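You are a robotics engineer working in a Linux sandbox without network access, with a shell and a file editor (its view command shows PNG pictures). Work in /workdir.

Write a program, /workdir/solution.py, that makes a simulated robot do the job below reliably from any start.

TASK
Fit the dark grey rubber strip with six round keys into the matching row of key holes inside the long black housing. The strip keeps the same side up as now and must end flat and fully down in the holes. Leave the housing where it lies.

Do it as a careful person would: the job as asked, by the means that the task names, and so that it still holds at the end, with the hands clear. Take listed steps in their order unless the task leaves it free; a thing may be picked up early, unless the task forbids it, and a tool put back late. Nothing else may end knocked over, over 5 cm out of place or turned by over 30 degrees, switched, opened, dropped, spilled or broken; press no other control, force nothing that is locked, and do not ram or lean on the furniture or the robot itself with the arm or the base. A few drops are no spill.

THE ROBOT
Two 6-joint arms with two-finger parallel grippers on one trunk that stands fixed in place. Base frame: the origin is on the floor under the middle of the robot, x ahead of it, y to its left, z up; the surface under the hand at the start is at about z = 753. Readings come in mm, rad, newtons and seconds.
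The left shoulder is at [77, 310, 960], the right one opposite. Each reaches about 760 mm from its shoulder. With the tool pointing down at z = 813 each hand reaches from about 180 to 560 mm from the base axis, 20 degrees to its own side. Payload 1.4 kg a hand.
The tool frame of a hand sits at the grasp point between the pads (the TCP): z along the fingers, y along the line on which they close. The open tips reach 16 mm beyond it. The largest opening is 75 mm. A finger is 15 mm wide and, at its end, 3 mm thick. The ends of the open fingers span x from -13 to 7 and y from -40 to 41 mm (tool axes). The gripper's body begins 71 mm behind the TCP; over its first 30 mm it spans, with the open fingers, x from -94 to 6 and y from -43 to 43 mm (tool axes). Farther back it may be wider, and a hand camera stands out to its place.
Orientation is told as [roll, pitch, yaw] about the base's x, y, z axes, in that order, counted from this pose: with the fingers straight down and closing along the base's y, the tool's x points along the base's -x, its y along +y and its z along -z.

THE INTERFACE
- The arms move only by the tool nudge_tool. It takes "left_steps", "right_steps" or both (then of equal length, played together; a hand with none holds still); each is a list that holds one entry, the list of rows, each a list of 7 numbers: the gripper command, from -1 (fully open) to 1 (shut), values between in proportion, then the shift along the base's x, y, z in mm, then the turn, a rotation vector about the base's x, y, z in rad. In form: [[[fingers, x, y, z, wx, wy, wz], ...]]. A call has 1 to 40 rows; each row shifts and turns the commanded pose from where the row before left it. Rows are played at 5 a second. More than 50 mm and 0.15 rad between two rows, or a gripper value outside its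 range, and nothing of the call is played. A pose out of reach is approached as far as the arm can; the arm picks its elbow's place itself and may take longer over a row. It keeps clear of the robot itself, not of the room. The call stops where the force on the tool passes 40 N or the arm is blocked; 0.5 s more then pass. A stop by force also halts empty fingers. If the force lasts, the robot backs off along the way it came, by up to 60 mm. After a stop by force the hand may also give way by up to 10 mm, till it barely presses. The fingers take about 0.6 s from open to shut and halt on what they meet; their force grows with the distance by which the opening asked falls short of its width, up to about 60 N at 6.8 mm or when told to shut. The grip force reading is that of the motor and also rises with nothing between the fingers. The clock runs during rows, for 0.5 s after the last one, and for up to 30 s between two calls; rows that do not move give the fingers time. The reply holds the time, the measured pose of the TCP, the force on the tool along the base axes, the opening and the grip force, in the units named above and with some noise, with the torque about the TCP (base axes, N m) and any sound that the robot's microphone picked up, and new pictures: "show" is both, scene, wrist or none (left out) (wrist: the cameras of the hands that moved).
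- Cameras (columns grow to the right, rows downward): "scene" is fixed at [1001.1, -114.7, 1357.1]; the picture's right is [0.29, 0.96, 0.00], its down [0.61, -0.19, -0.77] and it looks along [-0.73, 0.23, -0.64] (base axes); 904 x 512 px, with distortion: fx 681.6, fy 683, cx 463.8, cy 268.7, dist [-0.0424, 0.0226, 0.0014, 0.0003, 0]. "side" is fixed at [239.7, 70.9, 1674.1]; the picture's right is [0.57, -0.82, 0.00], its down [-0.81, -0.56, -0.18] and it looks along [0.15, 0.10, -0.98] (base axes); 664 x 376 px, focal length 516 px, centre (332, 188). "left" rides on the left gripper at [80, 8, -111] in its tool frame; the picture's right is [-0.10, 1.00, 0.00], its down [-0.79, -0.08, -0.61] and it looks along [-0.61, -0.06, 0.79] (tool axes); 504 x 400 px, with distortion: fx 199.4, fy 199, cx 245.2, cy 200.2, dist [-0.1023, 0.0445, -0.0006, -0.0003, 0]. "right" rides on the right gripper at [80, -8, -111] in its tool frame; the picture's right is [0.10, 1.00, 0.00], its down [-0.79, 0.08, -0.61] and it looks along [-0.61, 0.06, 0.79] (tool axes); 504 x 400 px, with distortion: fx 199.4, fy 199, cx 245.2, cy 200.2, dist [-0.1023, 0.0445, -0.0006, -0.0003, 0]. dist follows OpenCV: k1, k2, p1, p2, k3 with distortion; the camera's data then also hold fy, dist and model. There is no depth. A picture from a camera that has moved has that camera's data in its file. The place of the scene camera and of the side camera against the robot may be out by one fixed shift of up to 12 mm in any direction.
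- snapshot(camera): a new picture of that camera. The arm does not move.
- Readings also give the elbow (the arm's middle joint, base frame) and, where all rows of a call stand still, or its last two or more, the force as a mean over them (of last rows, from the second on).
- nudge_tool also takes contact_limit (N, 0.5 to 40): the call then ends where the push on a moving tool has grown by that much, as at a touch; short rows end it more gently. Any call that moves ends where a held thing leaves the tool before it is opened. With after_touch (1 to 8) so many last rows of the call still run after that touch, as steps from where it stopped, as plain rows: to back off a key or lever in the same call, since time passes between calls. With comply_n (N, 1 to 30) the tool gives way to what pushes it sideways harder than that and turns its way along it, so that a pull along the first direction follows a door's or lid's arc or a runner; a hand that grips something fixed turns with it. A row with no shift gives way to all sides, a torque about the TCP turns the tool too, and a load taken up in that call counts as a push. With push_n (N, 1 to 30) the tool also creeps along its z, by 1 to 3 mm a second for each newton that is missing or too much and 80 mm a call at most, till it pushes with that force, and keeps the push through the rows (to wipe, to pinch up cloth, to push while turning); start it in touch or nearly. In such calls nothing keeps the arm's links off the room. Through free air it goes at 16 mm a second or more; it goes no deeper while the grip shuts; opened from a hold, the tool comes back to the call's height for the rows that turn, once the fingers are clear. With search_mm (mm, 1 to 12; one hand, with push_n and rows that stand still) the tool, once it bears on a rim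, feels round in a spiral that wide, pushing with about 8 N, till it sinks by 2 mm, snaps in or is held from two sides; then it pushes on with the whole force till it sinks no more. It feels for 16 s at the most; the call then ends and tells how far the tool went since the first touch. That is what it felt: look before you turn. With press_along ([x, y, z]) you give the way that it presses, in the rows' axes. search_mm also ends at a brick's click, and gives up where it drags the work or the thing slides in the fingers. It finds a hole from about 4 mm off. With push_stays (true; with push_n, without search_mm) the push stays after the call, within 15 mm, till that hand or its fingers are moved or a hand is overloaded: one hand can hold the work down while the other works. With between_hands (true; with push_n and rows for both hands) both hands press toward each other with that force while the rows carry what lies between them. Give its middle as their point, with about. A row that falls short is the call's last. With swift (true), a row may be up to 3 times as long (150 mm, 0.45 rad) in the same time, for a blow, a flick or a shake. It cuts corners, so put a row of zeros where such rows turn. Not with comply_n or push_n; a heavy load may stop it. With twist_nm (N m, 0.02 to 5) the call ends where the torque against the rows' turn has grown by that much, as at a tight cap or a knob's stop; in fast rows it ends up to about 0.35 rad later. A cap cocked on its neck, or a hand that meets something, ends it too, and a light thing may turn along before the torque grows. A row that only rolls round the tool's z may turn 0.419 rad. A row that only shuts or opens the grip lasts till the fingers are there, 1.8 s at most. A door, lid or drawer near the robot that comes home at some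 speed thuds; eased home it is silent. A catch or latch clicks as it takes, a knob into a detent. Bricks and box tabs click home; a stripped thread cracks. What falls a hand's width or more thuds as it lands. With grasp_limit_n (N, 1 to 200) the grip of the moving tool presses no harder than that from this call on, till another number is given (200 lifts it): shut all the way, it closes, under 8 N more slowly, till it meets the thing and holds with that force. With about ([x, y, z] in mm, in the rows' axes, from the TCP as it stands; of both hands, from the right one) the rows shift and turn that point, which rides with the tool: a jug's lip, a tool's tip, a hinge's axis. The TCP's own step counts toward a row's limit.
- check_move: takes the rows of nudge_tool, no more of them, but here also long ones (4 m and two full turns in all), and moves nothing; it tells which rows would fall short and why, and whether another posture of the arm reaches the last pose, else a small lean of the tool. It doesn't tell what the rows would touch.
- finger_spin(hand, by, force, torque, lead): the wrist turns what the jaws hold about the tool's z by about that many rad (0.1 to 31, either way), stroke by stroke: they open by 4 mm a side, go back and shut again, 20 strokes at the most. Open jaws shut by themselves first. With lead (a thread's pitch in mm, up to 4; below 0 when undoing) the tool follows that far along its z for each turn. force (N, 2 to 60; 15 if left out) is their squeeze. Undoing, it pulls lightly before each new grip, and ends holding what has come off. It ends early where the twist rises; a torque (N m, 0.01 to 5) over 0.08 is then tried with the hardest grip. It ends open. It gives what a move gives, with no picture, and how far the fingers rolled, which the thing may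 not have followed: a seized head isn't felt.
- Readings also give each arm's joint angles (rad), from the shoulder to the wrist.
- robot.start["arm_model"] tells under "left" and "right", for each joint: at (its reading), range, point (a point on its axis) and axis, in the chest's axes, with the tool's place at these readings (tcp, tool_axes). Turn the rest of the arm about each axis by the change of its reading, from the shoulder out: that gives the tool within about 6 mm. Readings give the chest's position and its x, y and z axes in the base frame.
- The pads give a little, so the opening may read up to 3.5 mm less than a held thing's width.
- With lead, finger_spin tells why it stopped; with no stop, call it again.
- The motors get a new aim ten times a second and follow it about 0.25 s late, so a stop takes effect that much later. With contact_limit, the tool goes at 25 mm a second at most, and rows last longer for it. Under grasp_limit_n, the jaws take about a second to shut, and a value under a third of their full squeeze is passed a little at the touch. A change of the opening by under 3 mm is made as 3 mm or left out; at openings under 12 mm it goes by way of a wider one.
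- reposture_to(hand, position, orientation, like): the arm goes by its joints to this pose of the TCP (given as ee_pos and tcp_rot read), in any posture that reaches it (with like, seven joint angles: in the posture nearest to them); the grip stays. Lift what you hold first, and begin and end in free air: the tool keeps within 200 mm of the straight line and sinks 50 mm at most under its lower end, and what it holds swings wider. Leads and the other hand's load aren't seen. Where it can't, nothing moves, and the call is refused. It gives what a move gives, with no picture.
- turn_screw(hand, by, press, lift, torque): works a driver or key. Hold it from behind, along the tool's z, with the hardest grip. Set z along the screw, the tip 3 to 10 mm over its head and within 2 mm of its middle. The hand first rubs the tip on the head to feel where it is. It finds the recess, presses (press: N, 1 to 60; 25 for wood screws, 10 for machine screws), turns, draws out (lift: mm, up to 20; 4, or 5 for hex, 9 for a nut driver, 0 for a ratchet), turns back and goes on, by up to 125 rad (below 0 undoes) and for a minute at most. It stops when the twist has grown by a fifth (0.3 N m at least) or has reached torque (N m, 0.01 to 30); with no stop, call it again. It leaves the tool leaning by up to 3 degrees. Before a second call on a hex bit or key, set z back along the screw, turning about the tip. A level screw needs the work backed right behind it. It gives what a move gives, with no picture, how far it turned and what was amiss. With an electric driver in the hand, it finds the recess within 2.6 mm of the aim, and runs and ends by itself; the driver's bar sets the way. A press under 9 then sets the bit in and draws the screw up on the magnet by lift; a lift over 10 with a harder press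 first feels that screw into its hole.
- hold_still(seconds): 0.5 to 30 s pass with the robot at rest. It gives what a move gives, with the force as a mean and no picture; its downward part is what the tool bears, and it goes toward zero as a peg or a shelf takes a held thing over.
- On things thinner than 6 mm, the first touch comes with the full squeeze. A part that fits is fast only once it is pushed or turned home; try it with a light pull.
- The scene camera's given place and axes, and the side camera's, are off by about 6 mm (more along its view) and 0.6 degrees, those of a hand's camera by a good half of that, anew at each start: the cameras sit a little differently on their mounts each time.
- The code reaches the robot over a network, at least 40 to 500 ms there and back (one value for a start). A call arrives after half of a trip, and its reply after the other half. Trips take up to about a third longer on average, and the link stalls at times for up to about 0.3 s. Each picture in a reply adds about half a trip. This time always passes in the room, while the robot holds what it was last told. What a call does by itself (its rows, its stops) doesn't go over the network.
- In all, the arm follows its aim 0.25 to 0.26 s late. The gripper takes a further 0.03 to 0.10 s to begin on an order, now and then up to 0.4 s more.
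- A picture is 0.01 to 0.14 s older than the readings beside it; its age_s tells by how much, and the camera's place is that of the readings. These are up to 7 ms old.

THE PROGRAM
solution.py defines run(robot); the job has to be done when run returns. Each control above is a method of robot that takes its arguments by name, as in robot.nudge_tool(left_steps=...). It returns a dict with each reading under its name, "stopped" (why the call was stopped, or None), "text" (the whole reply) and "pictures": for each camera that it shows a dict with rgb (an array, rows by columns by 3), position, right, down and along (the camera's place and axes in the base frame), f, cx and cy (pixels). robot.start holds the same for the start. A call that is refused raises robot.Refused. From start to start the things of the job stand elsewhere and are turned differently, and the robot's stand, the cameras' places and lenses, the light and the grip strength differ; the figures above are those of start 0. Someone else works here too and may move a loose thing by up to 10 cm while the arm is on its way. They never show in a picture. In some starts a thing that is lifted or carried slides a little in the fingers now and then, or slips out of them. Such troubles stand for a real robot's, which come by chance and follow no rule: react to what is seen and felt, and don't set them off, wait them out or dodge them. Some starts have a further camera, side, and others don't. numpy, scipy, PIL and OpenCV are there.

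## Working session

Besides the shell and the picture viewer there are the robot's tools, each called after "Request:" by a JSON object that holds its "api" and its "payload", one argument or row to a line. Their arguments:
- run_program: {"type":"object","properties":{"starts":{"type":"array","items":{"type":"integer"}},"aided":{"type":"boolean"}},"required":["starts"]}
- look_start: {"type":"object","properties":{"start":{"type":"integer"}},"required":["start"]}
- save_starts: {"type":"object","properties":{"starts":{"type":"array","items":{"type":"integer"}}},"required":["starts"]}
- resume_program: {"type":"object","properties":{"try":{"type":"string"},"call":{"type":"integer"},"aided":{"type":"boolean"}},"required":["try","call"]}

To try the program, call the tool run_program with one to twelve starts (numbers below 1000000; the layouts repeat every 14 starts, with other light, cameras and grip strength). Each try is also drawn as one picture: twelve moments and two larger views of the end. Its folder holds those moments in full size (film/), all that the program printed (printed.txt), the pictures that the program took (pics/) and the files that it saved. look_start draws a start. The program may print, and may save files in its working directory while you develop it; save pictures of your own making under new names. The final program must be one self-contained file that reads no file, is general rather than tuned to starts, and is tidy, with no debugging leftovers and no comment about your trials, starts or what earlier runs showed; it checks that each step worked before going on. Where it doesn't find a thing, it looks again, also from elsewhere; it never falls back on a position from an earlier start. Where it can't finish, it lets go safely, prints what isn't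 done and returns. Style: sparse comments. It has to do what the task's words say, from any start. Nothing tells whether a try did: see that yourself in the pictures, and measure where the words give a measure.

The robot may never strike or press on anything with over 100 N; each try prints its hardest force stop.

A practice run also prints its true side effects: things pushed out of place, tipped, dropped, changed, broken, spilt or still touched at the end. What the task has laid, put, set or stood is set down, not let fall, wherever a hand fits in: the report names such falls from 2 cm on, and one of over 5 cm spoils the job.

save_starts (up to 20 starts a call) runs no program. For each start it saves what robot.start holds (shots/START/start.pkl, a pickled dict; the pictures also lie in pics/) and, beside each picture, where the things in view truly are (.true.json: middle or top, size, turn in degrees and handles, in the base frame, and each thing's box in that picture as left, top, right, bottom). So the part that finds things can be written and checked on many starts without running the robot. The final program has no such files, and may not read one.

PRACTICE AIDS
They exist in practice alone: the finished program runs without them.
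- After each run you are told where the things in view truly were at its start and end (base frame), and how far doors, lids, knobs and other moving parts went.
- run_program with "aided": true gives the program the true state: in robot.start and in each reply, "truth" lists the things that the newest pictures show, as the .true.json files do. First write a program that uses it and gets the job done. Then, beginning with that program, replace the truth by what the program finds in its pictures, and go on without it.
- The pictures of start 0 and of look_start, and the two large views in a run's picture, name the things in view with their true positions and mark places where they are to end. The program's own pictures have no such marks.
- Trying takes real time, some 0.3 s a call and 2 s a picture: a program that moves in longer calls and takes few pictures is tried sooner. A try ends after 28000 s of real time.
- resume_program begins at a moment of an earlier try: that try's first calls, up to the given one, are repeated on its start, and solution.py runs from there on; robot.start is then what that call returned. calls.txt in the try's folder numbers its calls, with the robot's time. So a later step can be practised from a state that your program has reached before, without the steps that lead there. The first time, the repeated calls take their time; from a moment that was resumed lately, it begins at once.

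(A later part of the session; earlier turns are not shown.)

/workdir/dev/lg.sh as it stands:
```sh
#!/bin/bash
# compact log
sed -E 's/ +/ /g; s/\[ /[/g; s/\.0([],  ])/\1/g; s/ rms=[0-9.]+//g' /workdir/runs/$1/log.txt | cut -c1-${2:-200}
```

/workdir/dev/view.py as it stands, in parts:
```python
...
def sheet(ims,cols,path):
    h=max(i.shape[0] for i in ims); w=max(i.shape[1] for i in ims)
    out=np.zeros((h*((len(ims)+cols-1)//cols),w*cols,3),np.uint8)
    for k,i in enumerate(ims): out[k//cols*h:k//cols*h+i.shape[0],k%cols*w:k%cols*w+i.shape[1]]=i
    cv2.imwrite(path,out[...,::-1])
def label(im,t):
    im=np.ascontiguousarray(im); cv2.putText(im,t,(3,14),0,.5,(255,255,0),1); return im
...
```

```bash
cd /workdir && cat src/d_job.py
```

```text
def flat(pose, like=Pose([0, 0, 0])):
    return Pose(pose.p, rot(EZ * heading(pose.R, heading(like.R) if like.R[0, 0] >= 0 else np.arctan2(like.R[1, 0], like.R[0, 0]))))


def row_of(housing):
    """The frame of the row of holes, with x away from the robot."""
    return housing if housing.R[0, 0] > 0 else housing @ HALF_TURN


def fit_of(strip):
    """For a strip in the row's frame: how far the worse end key is off its hole, and how far above its seat."""
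    ends = np.outer(ROW[[0, -1]], EX)
    return norm((strip @ (ends - 7 * EZ) - ends)[:, :2], axis=1).max(), (strip @ ends)[:, 2].max() - SEAT


class Job:
    def __init__(self, robot):
        self.robot = robot
        self.arms = [Arm(robot, 'left'), Arm(robot, 'right')]
        self.arm = None
        self.housing = None
        self.view = None
        self.keys = STRIP
        self.held = None
        self.source = None

    def park(self, arm):
        place = Pose([260, 400 if arm.side == 'left' else -400, 980], DOWN)
        if norm(arm.pose.p - place.p) > 30:
            arm.rise(HIGH)
            arm.move(place)

    def use(self, arm):
        for other in self.arms:
            if other is not arm:
                self.park(other)
        self.arm = arm

    def fixed_views(self):
        for name in ('side', 'scene'):
            if name in self.robot.start['pictures']:
                yield View(self.robot.snapshot(camera=name)['pictures'][name])

    def views(self):
        if self.arm:
            yield self.arm.look()
        yield from self.fixed_views()
        for arm in self.arms:
            self.park(arm)
        yield from self.fixed_views()
        for k, x, y in [(0, 430, 90), (1, 430, -70), (1, 490, -10), (0, 490, 160), (0, 360, 20), (1, 370, -150)]:
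            self.use(self.arms[k])
            self.arm.move(self.arm.nearest(Pose([x, y, 900], rot(-EY * 0.2) @ DOWN)))
            yield self.arm.look()

    def locate(self, name, find, height):
        for view in self.views():
            pose = find(view, Pose([430, 20, height]), (240, 300))
            if pose:
                self.view, eye = view, view.pose.p
                say('located', name, ps(pose), eye, tru())
                return Pose(eye + (pose.p - eye) * (eye[2] - height) / (eye[2] - pose.p[2]),
                            rot(EZ * np.arctan2(pose.R[1, 0], pose.R[0, 0])))
        raise Setback('the %s was not found' % name)

    def reaching(self, places, tilts=(8, 11, 14, 17), bend=0.9):
        """The arm and the least forward tilt of its fingers that reach all these places."""
        for tilt in np.radians(tilts):
            for arm in sorted(self.arms, key=lambda a: a is not self.arm):
                if all(arm.reaches(flat(place) @ arm.hold(tilt).inv, bend) for place in places):
                    return arm, tilt

    def plan(self, strip):
        """Arm and tilt for the pick; with a bare place on the mat, if the other arm has to take over there."""
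        direct = self.reaching([strip, self.housing])
        if direct:
            return (*direct, None)
        x, y = np.meshgrid(np.arange(-85.0, 86, 5), np.arange(-35.0, 36, 5))
        around = np.stack([x, y, 0 * x - TOP], -1)
        places = [Pose([x, y, TABLE + TOP], flat(self.housing).R) for x in range(340, 520, 15) for y in range(-150, 200, 15)]
        places = [place for place in places if (self.view.sample(self.view.green, place @ around) > GREEN).mean() > 0.98]
        places.sort(key=lambda place: norm(place.p - strip.p) + norm(place.p - self.housing.p))
        for most in (11, 20):
            for place in places:
                if self.reaching([place, self.housing], [most]) and (first := self.reaching([strip, place], (8, 11, 14, 17, 20), 0.8)):
                    return (*first, place)
        direct = self.reaching([strip, self.housing], (20, 24, 28, 32), 0.7)
        if not direct:
            raise Setback('the strip is out of reach')
        return (*direct, None)

    def measure_housing(self, tilt):
        arm, housing = self.arm, self.housing
        self.housing = None
        arm.grip_to(OPEN)
        for height in (100, 55):
            arm.move(arm.nearest(flat(housing) @ arm.hold(tilt).inv + height * EZ))
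            view = arm.look()
            seen = view.fit(HOUSING, housing, (0.05, 0.05, 0.05), 15)
            if not seen or len(seen.marks) < 14:
                seen = view.find_housing(Pose(housing.p), 150)
            say('housing', ps(seen))
            if not seen:
                raise Setback('the housing is not where it was seen')
            housing = arm.level(seen)
        arm.housing = self.housing = housing
        say('lean', eul(arm.lean))
        arm.rise(HIGH)

    def see_strip(self, guess, reach):
        view = self.arm.look()
        strip = view.fit(self.keys, guess, (0.02, 0.05, 1), 10)
        if not strip or len(strip.marks) < 6:
            found = view.find_strip(Pose(guess.p), reach + 70)
            strip = found and view.fit(self.keys, flat(found, guess), (0.02, 0.05, 1)) or strip
        say('strip', ps(strip), tru())
        if not strip or len(strip.marks) < 5 or norm((strip.p - guess.p)[:2]) > reach:
            raise Setback('the strip is not where it was seen')
        self.slope = strip.R[2, 0]
        return flat(strip, guess)

    def pick(self, strip, tilt):
        arm, strip = self.arm, flat(strip)
        arm.grip_to(OPEN)
        self.keys, slope = STRIP, 0.0
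        for height, reach in ((95, 45), (45, 12)):
            arm.move(strip @ arm.hold(tilt).inv + height * EZ)
            strip = self.see_strip(strip, reach)
            slope += self.slope
        # The uneven keys make a flat strip seem to slope, which tells which way round it lies.
        self.keys = [('key', x * EX) for x in ROW + np.sign(slope) * UNEVEN]
        say('slope', np.degrees(slope))
        arm.move(strip @ arm.hold(tilt).inv + 8 * EZ)
        strip = self.see_strip(strip, 8)
        if arm.calibrated_tilt != tilt:
            arm.touch(25)
            strip = self.see_strip(strip, 6)
            arm.tip = arm.tip + arm.pose.R[2] * (strip.p[2] - TOP - (arm.pose @ arm.tip)[2])
            arm.calibrated_tilt = tilt
            say('tip', arm.tip)
        for k in range(14):
            arm.move(strip @ arm.hold(tilt).inv, free=k > 0)
            strip = self.see_strip(strip, 6)
            miss = strip.inv @ (arm.pose @ arm.hold(tilt)).p
            say('miss', miss)
            if np.all(np.abs(miss) < [3, 2, 0.7]):
                self.source, self.held = strip, Pose(arm.pose.inv @ strip.p, arm.hold(tilt).R)
                arm.fingers(0, rest=8, grasp_limit_n=10)
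                strip = self.check_grip(arm.look())
                say('bite', self.bite())
                if abs(self.bite() - BITE) < 0.9:
                    break
                self.held = None
                arm.fingers(OPEN)
        else:
            raise Setback('the fingers did not get the strip by its plate')
        arm.move(arm.pose + 38 * EZ, step=12)
        self.check_grip(arm.look())

    def bite(self):
        return -(self.held.inv @ self.arm.tip)[2]

    def check_grip(self, view):
        arm = self.arm
        strip = view.fit(self.keys, arm.pose @ self.held, (0.003, 0.1, 0.05), 8)
        say('held', ps(strip and arm.pose.inv @ strip), arm.opening, strip and len(strip.marks), tru())
        if not strip or not 12 < arm.opening < 18:
            self.held = None
            raise Setback('the strip is not in the hand')
        self.held = arm.pose.inv @ strip
        return strip

    def see_housing(self, view):
        arm = self.arm
        arm.housing = view.fit(HOUSING, arm.housing, (0.03, 0.01, 0.02), 8)
        if not arm.housing or len(arm.housing.marks) < 8:
            arm.housing = None
            raise Setback('the housing is not where it was seen')
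        return arm.housing

    def compare(self, view, strip):
        """The strip in the frame of the holes, both from one picture."""
        rel = row_of(self.see_housing(view)).inv @ strip
        say('   rel', ps(rel), 'fit', np.array(fit_of(rel)), '| H', ps(self.arm.housing))
        return rel

    def hover(self, height, **options):
        """Brings the keys to this height over their seat, the hand leaning away from the wall."""
        arm = self.arm
        wall = np.sign(arm.housing.R[0, 0])
        lean = rot(EX * ROLL * wall)
        point = (SEAT + height - 7) * EZ + 7 * lean[:, 2] - EY * wall * (height > 15)
        arm.move(row_of(arm.housing) @ Pose(point, lean) @ self.held.inv, **options)
        view = arm.look()
        return fit_of(self.compare(view, self.check_grip(view)))

    def insert(self):
        for height, tolerance in ((38, 3.0), (19, 2.2)):
            for _ in range(6):
                if self.hover(height, step=height / 2)[0] < tolerance:
                    break
            else:
                raise Setback('the strip could not be lined up')
        self.arm.fingers(0, grasp_limit_n=50)
        height = 8.5
        for _ in range(30):
            off, above = self.hover(height, step=5)
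            tips = SEAT + above - self.bite()
            say('   tips', tips)
            if above < 4.8 and off < 2 and tips > 2.0:
                return
            height = 3.7 if off < (1.0 if above > 6.2 else 1.5) or above < 4.8 else 8.5
        raise Setback('the keys did not enter the holes')

    def release(self):
        """Opens just enough to free the strip, and makes sure that the fingers are not wedged in the channel."""
        arm = self.arm
        strip = Pose((arm.pose @ self.held).p, row_of(arm.housing).R)
        away = rot(arm.housing.R[:, 0] * ROLL) @ EZ
        self.held = None
        for width in (17.6, 17.6, 18.0, 18.0):
            arm.fingers(width, rest=4)
            low, housing = arm.pose, self.see_housing(arm.look())
            for _ in range(3):
                arm.move(arm.pose + 4 * away, step=4)
                if arm.pose.p[2] > low.p[2] + 3:
                    break
            lifted = self.see_housing(arm.look()).p[2] - housing.p[2]
            say('release', arm.opening, 'rose', arm.pose.p - low.p, 'lifted', lifted, tru())
            if lifted < 0.6 * (arm.pose.p[2] - low.p[2]):
                break
            arm.move(low, step=4, free=False)
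            arm.fingers(0)
            arm.move(low + 2.5 * away, step=4)
        else:
            raise Setback('the fingers stick in the housing')
        arm.move(arm.pose + 25 * away, step=10)
        arm.fingers(OPEN)
        return strip

    def seated(self, strip):
        view = self.arm.look()
        strip = view.fit(self.keys, strip, (0.003, 0.1, 0.05), 8)
        say('final', ps(strip), tru())
        if not strip:
            return False
        off, above = fit_of(self.compare(view, strip))
        return off < 2.5 and above < 1.6

    def set_down(self, place):
        arm = self.arm
        arm.rise(place.p[2] + 38 + (arm.pose.p - (arm.pose @ self.held).p)[2])
        arm.move(place @ self.held.inv + 38 * EZ, step=20)
        arm.move(place @ self.held.inv + 6 * EZ, step=10)
        self.held = None
        arm.touch(20)
        arm.fingers(OPEN)
        arm.move(arm.pose + 30 * EZ, step=10, free=False)

    def clear(self):
        """Lays down what is held and lifts the hand away."""
        if self.held:
            self.set_down(self.source)
        if self.arm:
            self.arm.rise(HIGH)

    def attempt(self):
        self.housing = self.housing or self.locate('housing', View.find_housing, TABLE + TOP)
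        while True:
            strip = self.locate('strip', View.find_strip, TABLE + TOP)
            arm, tilt, place = self.plan(strip)
            say('PLAN', arm.side, np.degrees(tilt), ps(place))
            self.use(arm)
            if arm.housing:
                break
            self.measure_housing(tilt)
        self.pick(strip, tilt)
        if place:
            self.set_down(Pose([*place.p[:2], self.source.p[2]], place.R))
            return False
        self.insert()
        if not self.seated(self.release()):
            raise Setback('the strip is not fully down in the holes')
        return True


def run(robot):
    job, done, trouble = Job(robot), False, None
    for _ in range(8):
        try:
            job.clear()
            done = job.attempt()
        except (Setback, robot.Refused) as setback:
            say('SETBACK', setback)
            trouble = setback
        if done:
            break
    job.clear()
    job.park(job.arm)
    print('The strip is seated.' if done else 'Not done: %s.' % trouble)
```

```bash
cd /workdir && cat src/b_vision.py; cat dev/devtools.py
```

```text
class View:
    """A picture with its camera; finds the parts by their round marks."""

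    def __init__(self, picture, correction=Pose([0, 0, 0])):
        u, _, v = np.linalg.svd(np.array([picture['right'], picture['down'], picture['along']], float).T)
        self.pose = correction @ Pose(picture['position'], u @ v)
        self.focus = np.array([picture['f'], picture.get('fy', picture['f'])])
        self.centre = np.array([picture['cx'], picture['cy']])
        self.dist = picture.get('dist', [0] * 5)
        rgb = np.asarray(picture['rgb'], np.float32)
        self.size = np.array(rgb.shape[1::-1])
        self.grey = np.sqrt(rgb.mean(2) + 4)
        self.green = (rgb[..., 1] - (rgb[..., 0] + rgb[..., 2]) / 2) / np.sqrt(rgb.mean(2) + 10)

    def project(self, points):
        local = self.pose.inv @ points
        depth = np.maximum(local[..., 2], 1.0)
        x, y = local[..., 0] / depth, local[..., 1] / depth
        k1, k2, p1, p2, k3 = self.dist
        r = x * x + y * y
        gain = 1 + r * (k1 + r * (k2 + r * k3))
        return np.stack([x * gain + 2 * p1 * x * y + p2 * (r + 2 * x * x),
                         y * gain + 2 * p2 * x * y + p1 * (r + 2 * y * y)], -1) * self.focus + self.centre

    def sample(self, image, points):
        uv = np.clip(self.project(points), -10, 5000).astype(np.float32)
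        return cv2.remap(image, uv[..., 0], uv[..., 1], cv2.INTER_CUBIC, borderMode=cv2.BORDER_REPLICATE)

    def draw(self, kind, plane, pitch):
        """A mark at the plane's origin as this camera would see it, laid back onto the plane."""
        size, discs = LOOKS[kind]
        offsets = np.arange(-int(size / pitch), int(size / pitch) + 1) * pitch
        eye = plane.inv @ self.pose.p
        mark, rim = 0.0, None
        for radius, depth, shade in discs:
            x, y = np.meshgrid(offsets - depth * eye[0] / eye[2], offsets - depth * eye[1] / eye[2])
            out = norm([x, y / 1.1], 3.4, axis=0) if kind == 'cell' else np.hypot(x, y)
            cover = np.clip((radius - out) / pitch + 0.5, 0, 1)
            rim = cover if rim is None else rim
            mark = mark + (shade - mark) * cover
        blur = np.clip(0.7 / norm(self.project(plane @ np.eye(3)[:2]) - self.project(plane.p), axis=1), 0.4, 1.2) / pitch
        return cv2.GaussianBlur((mark * rim).astype(np.float32), (0, 0), sigmaX=blur[0], sigmaY=blur[1])

    def response(self, kind, plane, reach, pitch):
        """How well a mark matches at each place of a plane; gives the map and the places."""
        mark = self.draw(kind, plane, pitch)
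        n = len(mark) // 2
        xs, ys = [np.arange(-k, k + 1) * pitch for k in (np.broadcast_to(reach, 2) / pitch).astype(int) + n]
        places = plane @ np.stack(np.broadcast_arrays(xs[None], ys[:, None], 0.0), -1)
        patch = self.sample(self.green if kind == 'hole' else self.grey, places)
        match = cv2.matchTemplate(patch - patch.mean(), mark, cv2.TM_CCOEFF_NORMED)
        places = places[n:-n, n:-n]
        uv = self.project(places)
        valid = ((uv > 3) & (uv < self.size - 4)).all(-1)
        if kind in ('key', 'hole'):
            valid &= (self.sample(self.green, places) > GREEN) == (kind == 'hole')
        return match * valid, places

    def spot(self, kind, plane, reach):
        match, places = self.response(kind, plane, reach, 0.25)
        j, i = np.unravel_index(match.argmax(), match.shape)
        if match[j, i] < 0.6 or not (0 < i < match.shape[1] - 1 and 0 < j < match.shape[0] - 1):
            return None
        shift = [(c - a) / (2 * (2 * b - a - c) + 1e-9) for a, b, c in (match[j, i - 1:i + 2], match[j - 1:j + 2, i])]
        return self.project(places[j, i] + plane.R[:, :2] @ shift * 0.25), match[j, i]

    def solve(self, marks, pixels, guess, prior, give):
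        """The pose that puts these marks on these pixels, turned from the prior as far as `give` allows."""
        def pose(x):
            return guess @ Pose(x[:3], rot(x[3:]))

        def misses(x):
            return np.r_[(self.project(pose(x) @ marks) - pixels).ravel() / 0.2, log(prior.T @ pose(x).R) / give]

        def robust(z):
            rho = np.array([np.log1p(z / 4) * 4, 1 / (1 + z / 4), -0.25 / (1 + z / 4) ** 2])
            rho[:, -3:] = [z[-3:], [1] * 3, [0] * 3]
            return rho

        scale = [1, 1, 1, 0.01, 0.01, 0.01]
        x = least_squares(misses, np.zeros(6), loss='soft_l1', x_scale=scale, max_nfev=20).x
        best = least_squares(misses, x, loss=robust, x_scale=scale, max_nfev=20)
        return pose(best.x), norm(best.fun[:-3].reshape(-1, 2), axis=1) * 0.2

    def fit(self, model, guess, give, reach=0.0, prior=None):
        """Fits a part that lies within `reach` of the guess. The result carries a score."""
        prior = guess.R if prior is None else prior
        if reach:
            votes = sum(ndimage.maximum_filter(np.maximum(self.response(kind, guess @ Pose(mark), reach, 0.5)[0], 0.4), 7)
                        for kind, mark in model)
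            j, i = np.unravel_index(ndimage.gaussian_filter(votes, 2, mode='nearest').argmax(), votes.shape)
            guess = guess @ Pose([(i - len(votes) // 2) * 0.5, (j - len(votes) // 2) * 0.5, 0])
        for window in (3.5, 2.0, 1.5):
            seen = [(mark, *hit) for kind, mark in model if (hit := self.spot(kind, guess @ Pose(mark), window))]
            if len(seen) < 4:
                return None
            marks, pixels, quality = map(np.array, zip(*seen))
            guess, misses = self.solve(marks, pixels, guess, prior, np.array(give))
        guess.marks, guess.score = marks[misses < 0.8], quality[misses < 0.8].sum()
        guess.misses = misses  # dev
        return guess if len(guess.marks) >= 4 else None

    def rows(self, kind, plane, reach):
        """The likeliest rows of six marks about a plane."""
        match, places = self.response(kind, plane, reach, 0.8)
        peaks = (match == ndimage.maximum_filter(match, 11)) & (match > 0.45)
        order = np.argsort(-match[peaks])[:200]
        points, weights = places[peaks][order], match[peaks][order]
        a, b = np.triu_indices(len(points), 1)
        spans, chains = points[b] - points[a], []
        for first, last in [(0, 5), (0, 4), (1, 5), (0, 3), (1, 4), (2, 5)]:
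            length = ROW[last] - ROW[first]
            fits = np.abs(norm(spans, axis=1) / length - 1) < 0.15
            chains.append(points[a[fits], None] + spans[fits, None] * ((ROW - ROW[first]) / length)[:, None])
        chains = np.concatenate(chains)
        if not len(chains):
            return
        gaps, nearest = cKDTree(points).query(chains)
        scores = (weights[nearest] * np.clip(1.3 - gaps / 3, 0, 1)).sum(1)
        for _ in range(4):
            k = scores.argmax()
            if scores[k] < 2.2:
                return
            along, hit = (chains[k, -1] - chains[k, 0]) @ plane.R, gaps[k] < 3
            guess = Pose(chains[k].mean(0), plane.R @ rot(EZ * np.arctan2(along[1], along[0])))
            yield self.solve(np.outer(ROW[hit], EX), self.project(points[nearest[k, hit]]), guess, guess.R,
                             np.array([0.02, 0.05, 1]))[0], guess.R
            scores[norm(chains.mean(1) - guess.p, axis=1) < 6] = 0

    def find_strip(self, plane, reach):
        fits = [self.fit(STRIP, guess, (0.02, 0.05, 1), prior=R) for guess, R in self.rows('key', plane, reach)]
        return max((f for f in fits if f and len(f.marks) >= 5), key=lambda f: f.score, default=None)

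    def find_housing(self, plane, reach):
        fits = [self.fit(HOUSING, guess @ end, (0.05, 0.05, 1), prior=R @ end.R)
                for guess, R in self.rows('hole', plane, reach) for end in (Pose([0, 0, 0]), HALF_TURN)]
        return max((f for f in fits if f and len(f.marks) >= 11), key=lambda f: f.score, default=None)


import pickle, traceback
np.set_printoptions(precision=2, suppress=True, linewidth=220)
LOG = []; TXT = []
def say(*a): TXT.append(f'[{len(LOG)-1}] ' + ' '.join(str(np.round(x, 2)) if isinstance(x, (float, np.floating)) else str(x) for x in a))
def eul(R): return np.degrees(Rotation.from_matrix(R).as_euler('xyz'))
def ps(P): return None if P is None else f'{P.p} {eul(P.R)}' + (f' n={len(P.marks)}/{len(P.misses)} rms={np.sqrt((P.misses[P.misses<.8]**2).mean()):.2f}' if hasattr(P, 'marks') else '')
def true(name='silicone key strip'):
    for n, k, r in LOG[::-1]:
        for t in r.get('truth') or []:
            if t['name'] == name: return t
def tru():
    s, h = true(), true('key holes')
    return '' if not s or not h else f"T {s['centre']} {s['yaw']} {s['tilt']} {s['foot_top_z']} H {h['top'][:2]} {h['yaw']}"
class Spy:
    def __init__(s, robot):
        s.r = robot; s.start = robot.start; s.Refused = robot.Refused; LOG.clear(); TXT.clear(); LOG.append(('start', {}, dict(robot.start)))
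    def __getattr__(s, name):
        def f(**kw):
            r = getattr(s.r, name)(**kw); LOG.append((name, kw, dict(r)))
            if r.get('stopped'): say('STOPPED', r['stopped'][:150])
            for line in r['text'].split('\n'):
                if any(w in line for w in ('short', 'sound', 'heard', 'thud', 'click', 'reach')): say('TEXT', line[:200])
            return r
        return f
_run = run
def run(robot):
    try: _run(Spy(robot))
    except Exception: say(traceback.format_exc()); print('CRASH')
    finally:
        for n, k, r in LOG:
            r['pictures'] = {c: dict(p, rgb=cv2.imencode('.png', np.asarray(p['rgb']))[1]) for c, p in (r.get('pictures') or {}).items()}
        pickle.dump(LOG, open('log.pkl', 'wb')); open('log.txt', 'w').write('\n'.join(TXT) + '\n')
```

```bash
cd /workdir && ls runs | tail -8; dev/lg.sh 023_start5 170 | grep -v 'mv \[' | grep -v ' strip \[' | head -120
```

```text
021_start1
021_start11
021_start5
022_start1
023_start0
023_start10
023_start3
023_start5
[1] located housing [507.95 -6.82 733.54] [0.03 -0.87 2.79] n=17/17 [-44.4 19.7 1885.2] T [428, 99, 757] 132 0 [753, 762] H [499, -22] 2.0
[2] PLAN left 8 [475. 45. 762.] [0. 0. 2.79]
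[5] housing [502.74 -26.86 766.86] [-2.3 0.23 6.58] n=24/24
[7] housing [501.87 -23.02 765.59] [-0.26 0.06 6.56] n=21/21
[7] lean [2.1 1.5 0.03]
[9] PLAN left 20 None
[13] slope -3.05
[27] touch [-2.9 -1.9 -2.3 -2.3 -2.6 -2.1 -2.1 -2.2 -1.3 0. -0.3 0. ]
[28] tip [6.15 -0.01 13.65]
[30] miss [-2.3 -0.29 -1.54]
[32] miss [0.91 0.68 0.25]
[33] fingers 0 15.2 [-0.1 -1.2 -0.2]
[34] held [2.88 1.8 11.77] [179.88 -20.46 -179.64] 15.2 6 T [429, 100, 757] 132 0 [753, 762] H [499, -22] 2.0
[34] bite 2.9
[36] held [2.86 1.65 11.79] [179.89 -20.45 -179.67] 15.2 6 T [429, 100, 795] 132 0 [790, 799] H [499, -22] 2.0
[36] SETBACK a pose is out of reach
[44] touch [-3.2 -2.6 -1.2 -0.4 0. -0.1]
[45] fingers 30 30 [0. -0.3 0.3]
[48] PLAN left 20 None
[52] slope -3.14
[56] miss [-1.44 -0.56 -3.12]
[58] miss [2.43 0.7 -0.6 ]
[59] fingers 0 15.6 [0.3 -0.2 0.4]
[60] held [3.89 1.76 11.3 ] [-179.89 -20.58 179.68] 15.6 6 T [430, 100, 758] 132 2 [753, 762] H [499, -22] 2.0
[60] bite 3.0
[62] held [4.1 1.61 11.08] [-179.92 -20.66 179.76] 15.6 6 T [429, 100, 797] 132 2 [792, 801] H [499, -22] 2.0
[62] SETBACK a pose is out of reach
[69] touch [-4.6 -1.3 0. -0.2 -0.1]
[70] fingers 30 30.4 [0.8 -0.2 0.7]
[73] PLAN left 14 [490. 0. 762.] [0. 0. 6.56]
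[77] slope -3.31
[91] touch [-3.6 -2. -1.7 -3.8 -1.9 -2.1 -0.6 -2.5 -0.6 -0.1 -0.2 -0.2]
[92] tip [6.08 -0. 13.36]
[94] miss [-0.92 -0.21 -1.34]
[96] miss [2.37 1.07 1.35]
[98] miss [-1.39 -1.03 -2.99]
[100] miss [0.46 -0.34 -0.53]
[101] fingers 0 15.6 [0.5 0. 0.3]
[102] held [2.24 1.5 11.05] [-179.95 -14.81 179.78] 15.6 6 T [427, 102, 757] 132 0 [753, 762] H [499, -22] 2.0
[102] bite 3.21
[104] held [2.43 1.85 11.09] [-179.94 -14.76 179.75] 15.6 6 T [427, 102, 795] 132 0 [790, 799] H [499, -22] 2.0
[110] touch [-2. 0. -0.1 -0.3]
[111] fingers 30 30.4 [0.4 2.9 0.9]
[114] PLAN right 17 None
[117] housing [503. -17.76 763.23] [1.7 -2.16 3.47] n=24/24
[119] housing [498.46 -21.28 764.71] [-0.12 -0.25 3.43] n=24/24
[119] lean [-0.2 2.87 0. ]
[121] PLAN right 14 None
[125] slope -1.97
[136] touch [-3.2 -0.2 -2.7 0. -0.2 -0.4 -1.3 -0.3 -0.2]
[137] tip [8.19 0.02 20.85]
[139] miss [-0.68 -0.08 4.41]
[141] miss [1.49 1.31 4.95]
[143] miss [-0.06 1.08 -2.12]
[145] miss [-0.99 -0.15 -0.75]
[147] miss [-0.2 0.73 2.73]
[149] miss [0.35 1.08 -0.54]
[150] fingers 0 1.5 [-0.5 -1.8 2.2]
[151] held None 1.5 None T [492, 10, 757] -178 0 [753, 762] H [500, -11] 2.0
[151] SETBACK the strip is not in the hand
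[154] PLAN right 17 None
[158] slope -2.12
[169] touch [-4. -1.9 -0.4 -1.8 -1.7 -1.3 -0.1 -0.1 -0.2]
[170] tip [9.81 0.02 26.19]
[172] miss [-2.08 -0.13 2.14]
[174] miss [-0.97 0.71 6.43]
[176] miss [-0.39 -0.11 -1.56]
[178] miss [-0.41 -0.09 0.92]
[180] miss [-0.15 0.38 0.18]
[181] fingers 0 1.1 [0.7 -0.1 1. ]
[182] held None 1.1 None T [492, 11, 757] -178 0 [753, 762] H [499, -6] 1.0
[182] SETBACK the strip is not in the hand
[185] PLAN right 17 None
[187] strip None T [492, 11, 758] -179 2 [753, 762] H [497, -6] -2.0
[187] SETBACK the strip is not where it was seen
[190] PLAN right 17 None
[192] strip None T [492, 11, 758] -179 2 [753, 762] H [497, -6] -2.0
[192] SETBACK the strip is not where it was seen
[195] PLAN right 17 None
[197] strip None T [492, 11, 758] -179 2 [753, 762] H [497, -6] -2.0
[197] SETBACK the strip is not where it was seen
```

```bash
cd /workdir && dev/lg.sh 023_start10 170 | grep -v 'mv \[' | grep -v ' strip \[' | head -150; ls runs/023_start5 runs/023_start5/film | head -40; ls shots/5 shots/5/pics; cat dev/view.py dev/L.py
```

```text
[1] located housing [498.97 -5.42 755.93] [-0.29 -0.16 6.47] n=28/28 [197.6 110.9 1563.6] T [473, 105, 757] -121 0 [753, 762] H [487, 2] 6.0
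[3] PLAN left 20 None
[6] housing [483.45 7.31 754.3 ] [0.99 3.22 5.43] n=25/25
[8] housing [491.08 7.38 755.4 ] [-0.26 0.05 5.65] n=22/23
[8] lean [1.58 -2.95 -0.05]
[10] PLAN left 8 [385. 120. 762.] [0. 0. 5.65]
[14] slope -3.12
[24] touch [-2.3 -3.4 -1.1 -2.8 -1.2 -0.9 -0.2 0. ]
[25] tip [7.56 -0.02 19.98]
[27] miss [-3.13 2.92 -4.17]
[29] miss [-0.76 -0.63 -0.95]
[31] miss [-0.5 -0.83 -0.9 ]
[33] miss [-0.46 -1.97 2.26]
[35] miss [0.56 -2.43 1.62]
[37] miss [0.95 -0.53 1.54]
[39] miss [0.67 -0.56 1.71]
[41] miss [0.44 0.39 0.26]
[42] fingers 0 15.2 [0.1 0.5 -0.2]
[43] held [3.83 -1.72 16.69] [179.98 -8.7 -179.86] 15.2 6 T [474, 104, 758] -121 0 [753, 762] H [487, 2] 6.0
[43] bite 3.82
[45] held [4.27 -2.07 16.73] [179.97 -8.61 -179.82] 15.2 6 T [475, 104, 792] -121 0 [788, 797] H [487, 2] 6.0
[52] touch [-2.2 -1. 0.1 -0.1 0. ]
[53] TEXT heard: thud, thud
[53] fingers 30 30.3 [0.9 0.2 -0.6]
[76] SETBACK the strip was not found
[97] SETBACK the strip was not found
[118] SETBACK the strip was not found
[139] SETBACK the strip was not found
[160] SETBACK the strip was not found
[181] SETBACK the strip was not found
[202] SETBACK the strip was not found
runs/023_start5:
calls.txt
film
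film.png
log.pkl
log.txt
pics
printed.txt
solution.py

runs/023_start5/film:
00_0s.png
01_17s.png
02_34s.png
03_54s.png
04_73s.png
05_91s.png
06_114s.png
07_135s.png
08_162s.png
09_189s.png
10_222s.png
11_236s.png
shots/5:
pics
start.pkl

shots/5/pics:
000_left.json
000_left.png
000_left.true.json
000_right.json
000_right.png
000_right.true.json
000_scene.json
000_scene.png
000_scene.true.json
000_side.json
000_side.png
000_side.true.json
import pickle,sys,cv2,numpy as np,glob
def load(run):
    L=pickle.load(open((glob.glob(f'/workdir/runs/{run}/log.pkl') or glob.glob(f'/workdir/runs/{run}*/log.pkl'))[0],'rb'))
    for n,k,r in L:
        for p in (r.get('pictures') or {}).values():
            if p['rgb'].ndim<3: p['rgb']=cv2.imdecode(p['rgb'],1)
    return L
def pics(log):
    return [(i,c,p) for i,(n,k,r) in enumerate(log) for c,p in (r.get('pictures') or {}).items()]
def gam(im,g=0.6): return (255*(im/255.)**g).astype(np.uint8)
def sheet(ims,cols,path):
    h=max(i.shape[0] for i in ims); w=max(i.shape[1] for i in ims)
    out=np.zeros((h*((len(ims)+cols-1)//cols),w*cols,3),np.uint8)
    for k,i in enumerate(ims): out[k//cols*h:k//cols*h+i.shape[0],k%cols*w:k%cols*w+i.shape[1]]=i
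    cv2.imwrite(path,out[...,::-1])
def label(im,t):
    im=np.ascontiguousarray(im); cv2.putText(im,t,(3,14),0,.5,(255,255,0),1); return im
def scat(x,y,t,c=None,w=260,h=200,xr=None,yr=None):
    im=np.full((h,w,3),255,np.uint8); xr=xr or np.abs(x).max()*1.05; yr=yr or np.abs(y).max()*1.05
    cv2.line(im,(w//2,0),(w//2,h),(200,200,200)); cv2.line(im,(0,h//2),(w,h//2),(200,200,200)); cv2.rectangle(im,(0,0),(w-1,h-1),(0,0,0))
    for i in range(len(x)): cv2.circle(im,(int(w/2+x[i]/xr*w/2),int(h/2-y[i]/yr*h/2)),2,(255,0,0) if c is not None and c[i] else (0,0,255),-1)
    cv2.putText(im,f'{t} x{xr:.3g} y{yr:.3g}',(3,12),0,.38,(0,0,0),1); return im
import glob
for _f in ('a_base','b_vision'): exec(open(f'/workdir/src/{_f}.py').read())
from view import *
from cam import shot
np.set_printoptions(precision=2,suppress=True,linewidth=220)
def eul(R): return np.degrees(Rotation.from_matrix(R).as_euler('xyz'))
```

View /workdir/runs/023_start10/film.png

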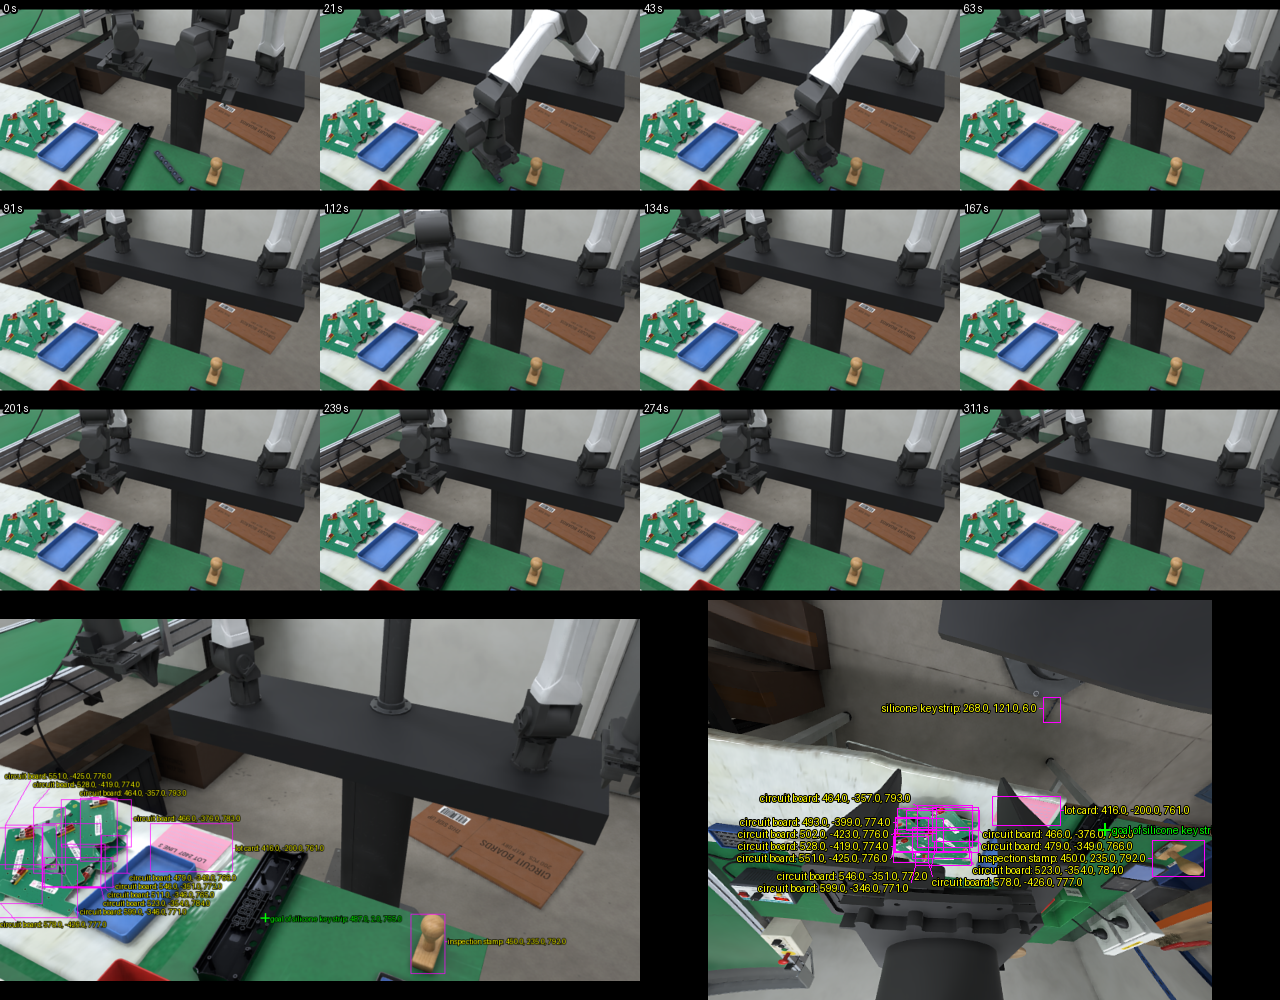

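```bash
cd /workdir/dev && python -c "
from view import *
ims=[]
for s in (5,10):
    for c in ('scene','side'):
        ims.append(label(cv2.imread(f'/workdir/shots/{s}/pics/000_{c}.png')[...,::-1],f'{s} {c}'))
sheet(ims,2,'/tmp/a.png')
"
```

```text
(no output)
```

View /tmp/a.png

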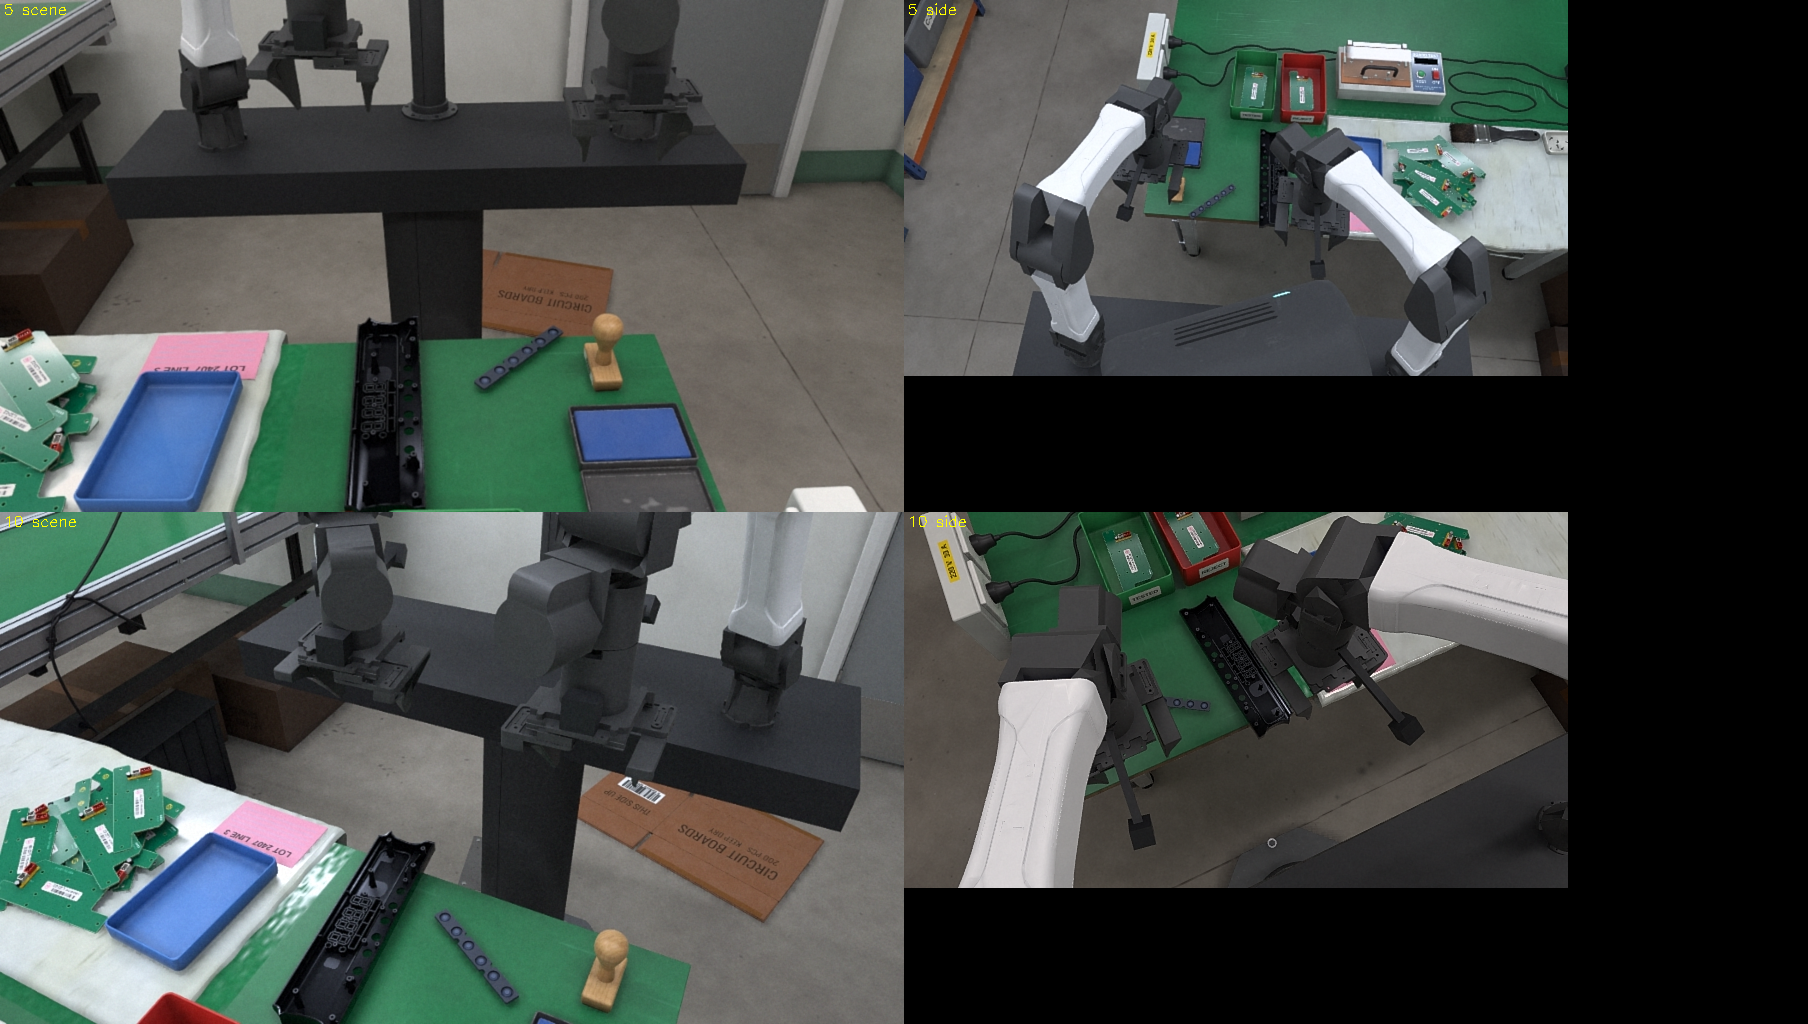

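```bash
cd /workdir && for s in 0 3; do echo == $s; dev/lg.sh 023_start$s 130 | grep -v 'mv \[' | grep -v ' strip \[' | grep -v ' held ' | grep -v tips | sed -E 's/\| H.*//; s/n=[0-9/]+//'; done
```

```text
== 0
[1] located housing [508.08 -90.51 747.9 ] [0.14 0.21 -14.94]  [239.7 70.9 1674.1] T [497, 40, 757] 34 0 [753, 762] H [507,
[2] PLAN right 20 None
[5] housing [506.67 -84.37 765.23] [-0.07 -1.08 -17.93] 
[7] housing [504.42 -82.69 765.51] [0.11 -0.12 -17.89] 
[7] lean [0.8 0.89 0.01]
[9] PLAN left 11 [370. 15. 762.] [0. 0. -17.89]
[12] housing None
[12] SETBACK the housing is not where it was seen
[15] located housing [500.82 -90.84 751.69] [0.15 -0.1 -15.17]  [1001.1 -114.7 1357.1] T [497, 40, 757] 34 0 [753, 762] H [
[16] PLAN right 20 None
[21] slope 1.03
[23] strip None T [569, -11, 757] 54 0 [753, 762] H [507, -85] -15.0
[23] SETBACK the strip is not where it was seen
[25] PLAN right 28 None
[29] slope 0.55
[42] touch [-2.7 -2.3 -1.8 -1.1 -4.2 -0.3 -1.5 -0.8 -0.1 -0.2 -0.2]
[43] tip [6.59 0. 15.24]
[45] miss [-1.62 2.06 -5.96]
[47] miss [-0.51 1.11 -2.6 ]
[49] miss [0.03 0.01 -0.18]
[50] fingers 0 15.3 [-0.9 0.1 0. ]
[51] bite 3.45
[55] rel [-4.98 -4.49 36.86] [5.08 0.42 0.16] fit [6.45 35.08] 
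[57] rel [-4. -3.11 37.82] [5.28 0.3 0.19] fit [4.84 35.91] 
[59] rel [1.77 -0.53 43.21] [5.91 -0.41 -0.06] fit [1.84 41.41] 
[61] rel [-0.67 -2.92 21.31] [5.57 -0.07 -0.13] fit [2.46 19.19] 
[63] rel [1.39 -0.96 22.1 ] [5.79 -0.28 -0.1 ] fit [1.47 20.18] 
[64] fingers 0 14.6 [-0.4 0.7 0.1]
[66] rel [-1.2 -2.67 10.11] [5.98 0.19 -0.02] fit [2.31 8.09] 
[68] rel [-0.91 -2.9 9.69] [5.67 0.33 -0.09] fit [2.48 7.81] 
[70] rel [0.36 -1.56 10.5 ] [5.92 0.19 -0.09] fit [0.98 8.49] 
[72] rel [-0.68 -0.39 8.06] [7.06 -0.21 0.17] fit [0.92 6.06] 
[74] rel [-0.3 -0.25 7.42] [7.18 0.11 0.16] fit [0.85 5.34] 
[76] rel [-0.21 -0.1 6.53] [7.52 -0.2 0.15] fit [0.98 4.53] 
[77] fingers 17.6 17.7 [-1.1 -0.9 -0.8]
[80] release 17.7 rose [0.6 -1.6 2.9] lifted 1.24 T [505, -84, 760] -15 0 [755, 764] H [505, -85] -15.0
[82] fingers 30 29.6 [0.1 0. 1. ]
[83] final [503.96 -83.8 767.77] [-3.39 -0.07 -18.61]  T [505, -84, 760] -15 0 [755, 764] H [505, -85] -15.0
[83] rel [-0.04 0.1 1.58] [-3.86 -0.2 -0.1 ] fit [0.47 -0.42] 
== 3
[1] located housing [438.38 -58.86 748.84] [-0.01 -0.22 -170.64]  [402.1 30.6 1607. ] T [449, 76, 757] -167 0 [753, 762] H 
[2] PLAN left 17 None
[5] housing [439.04 -63.94 762.93] [2.06 -1.82 -168.73] 
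[7] housing [443.27 -57.62 763.62] [0.04 0.11 -168.36] 
[7] lean [2.61 0.73 0.01]
[9] PLAN left 17 None
[13] slope -2.12
[27] touch [-0.8 -2.2 -2.1 -1.8 -2.5 -2.3 -1.4 -2.5 0. -0.5 0.1 -0.2]
[28] tip [6.68 0. 14.94]
[30] miss [0.57 -3.35 2.44]
[32] miss [1.11 -2.91 3.54]
[34] miss [0.13 -0.4 -0.54]
[35] fingers 0 15.5 [0.6 -0.2 -0.9]
[36] bite 4.94
[37] fingers 30 30.4 [0. 0.2 0.1]
[39] miss [-0.81 -0.25 -0.08]
[40] fingers 0 15.5 [-0.2 0.4 -0.2]
[41] bite 3.45
[45] rel [2.3 3.12 40.17] [-5.58 -0.58 0.34] fit [3.65 38.54] 
[47] rel [1.7 0.95 39.56] [-5.45 0.03 0.15] fit [1.75 37.39] 
[49] rel [-0.99 2.44 17.14] [-5.95 0.01 0.09] fit [2.06 14.95] 
[50] fingers 0 14.8 [1.3 -0.5 1.5]
[52] rel [1.09 -0.84 13.13] [-5.91 -0.28 -0.03] fit [1.95 11.21] 
[54] rel [-0.75 -0.22 8.54] [-5.89 0.19 -0.14] fit [1.33 6.53] 
[56] rel [-1.09 1.32 9.71] [-6.11 0.27 -0.07] fit [1.29 7.77] 
[58] rel [-0.51 2.59 11.06] [-5.13 0.24 0.11] fit [2.14 9.09] 
[60] rel [-0.3 1.26 10.27] [-5.69 0.19 -0.01] fit [0.66 8.25] 
[62] rel [0.5 1.2 4.51] [-5.87 -0.22 0.02] fit [0.73 2.52] 
[64] rel [0.27 0.69 6.49] [-5.2 0.2 0.02] fit [0.26 4.49] 
[65] fingers 17.6 17.8 [1. -0.7 2.2]
[68] release 17.8 rose [-0.1 -0.2 5.3] lifted 1.15 T [440, -63, 760] -170 0 [755, 764] H [441, -63] -170.0
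[70] fingers 30 29.9 [0.3 0.7 0.6]
[71] final [442.17 -60.89 767.75] [-0.42 0.11 11.9 ]  T [440, -63, 760] -170 0 [755, 764] H [441, -63] -170.0
[71] rel [-0.21 0.26 2.34] [-0.06 -0.16 0.14] fit [0.44 0.3 ] 
```

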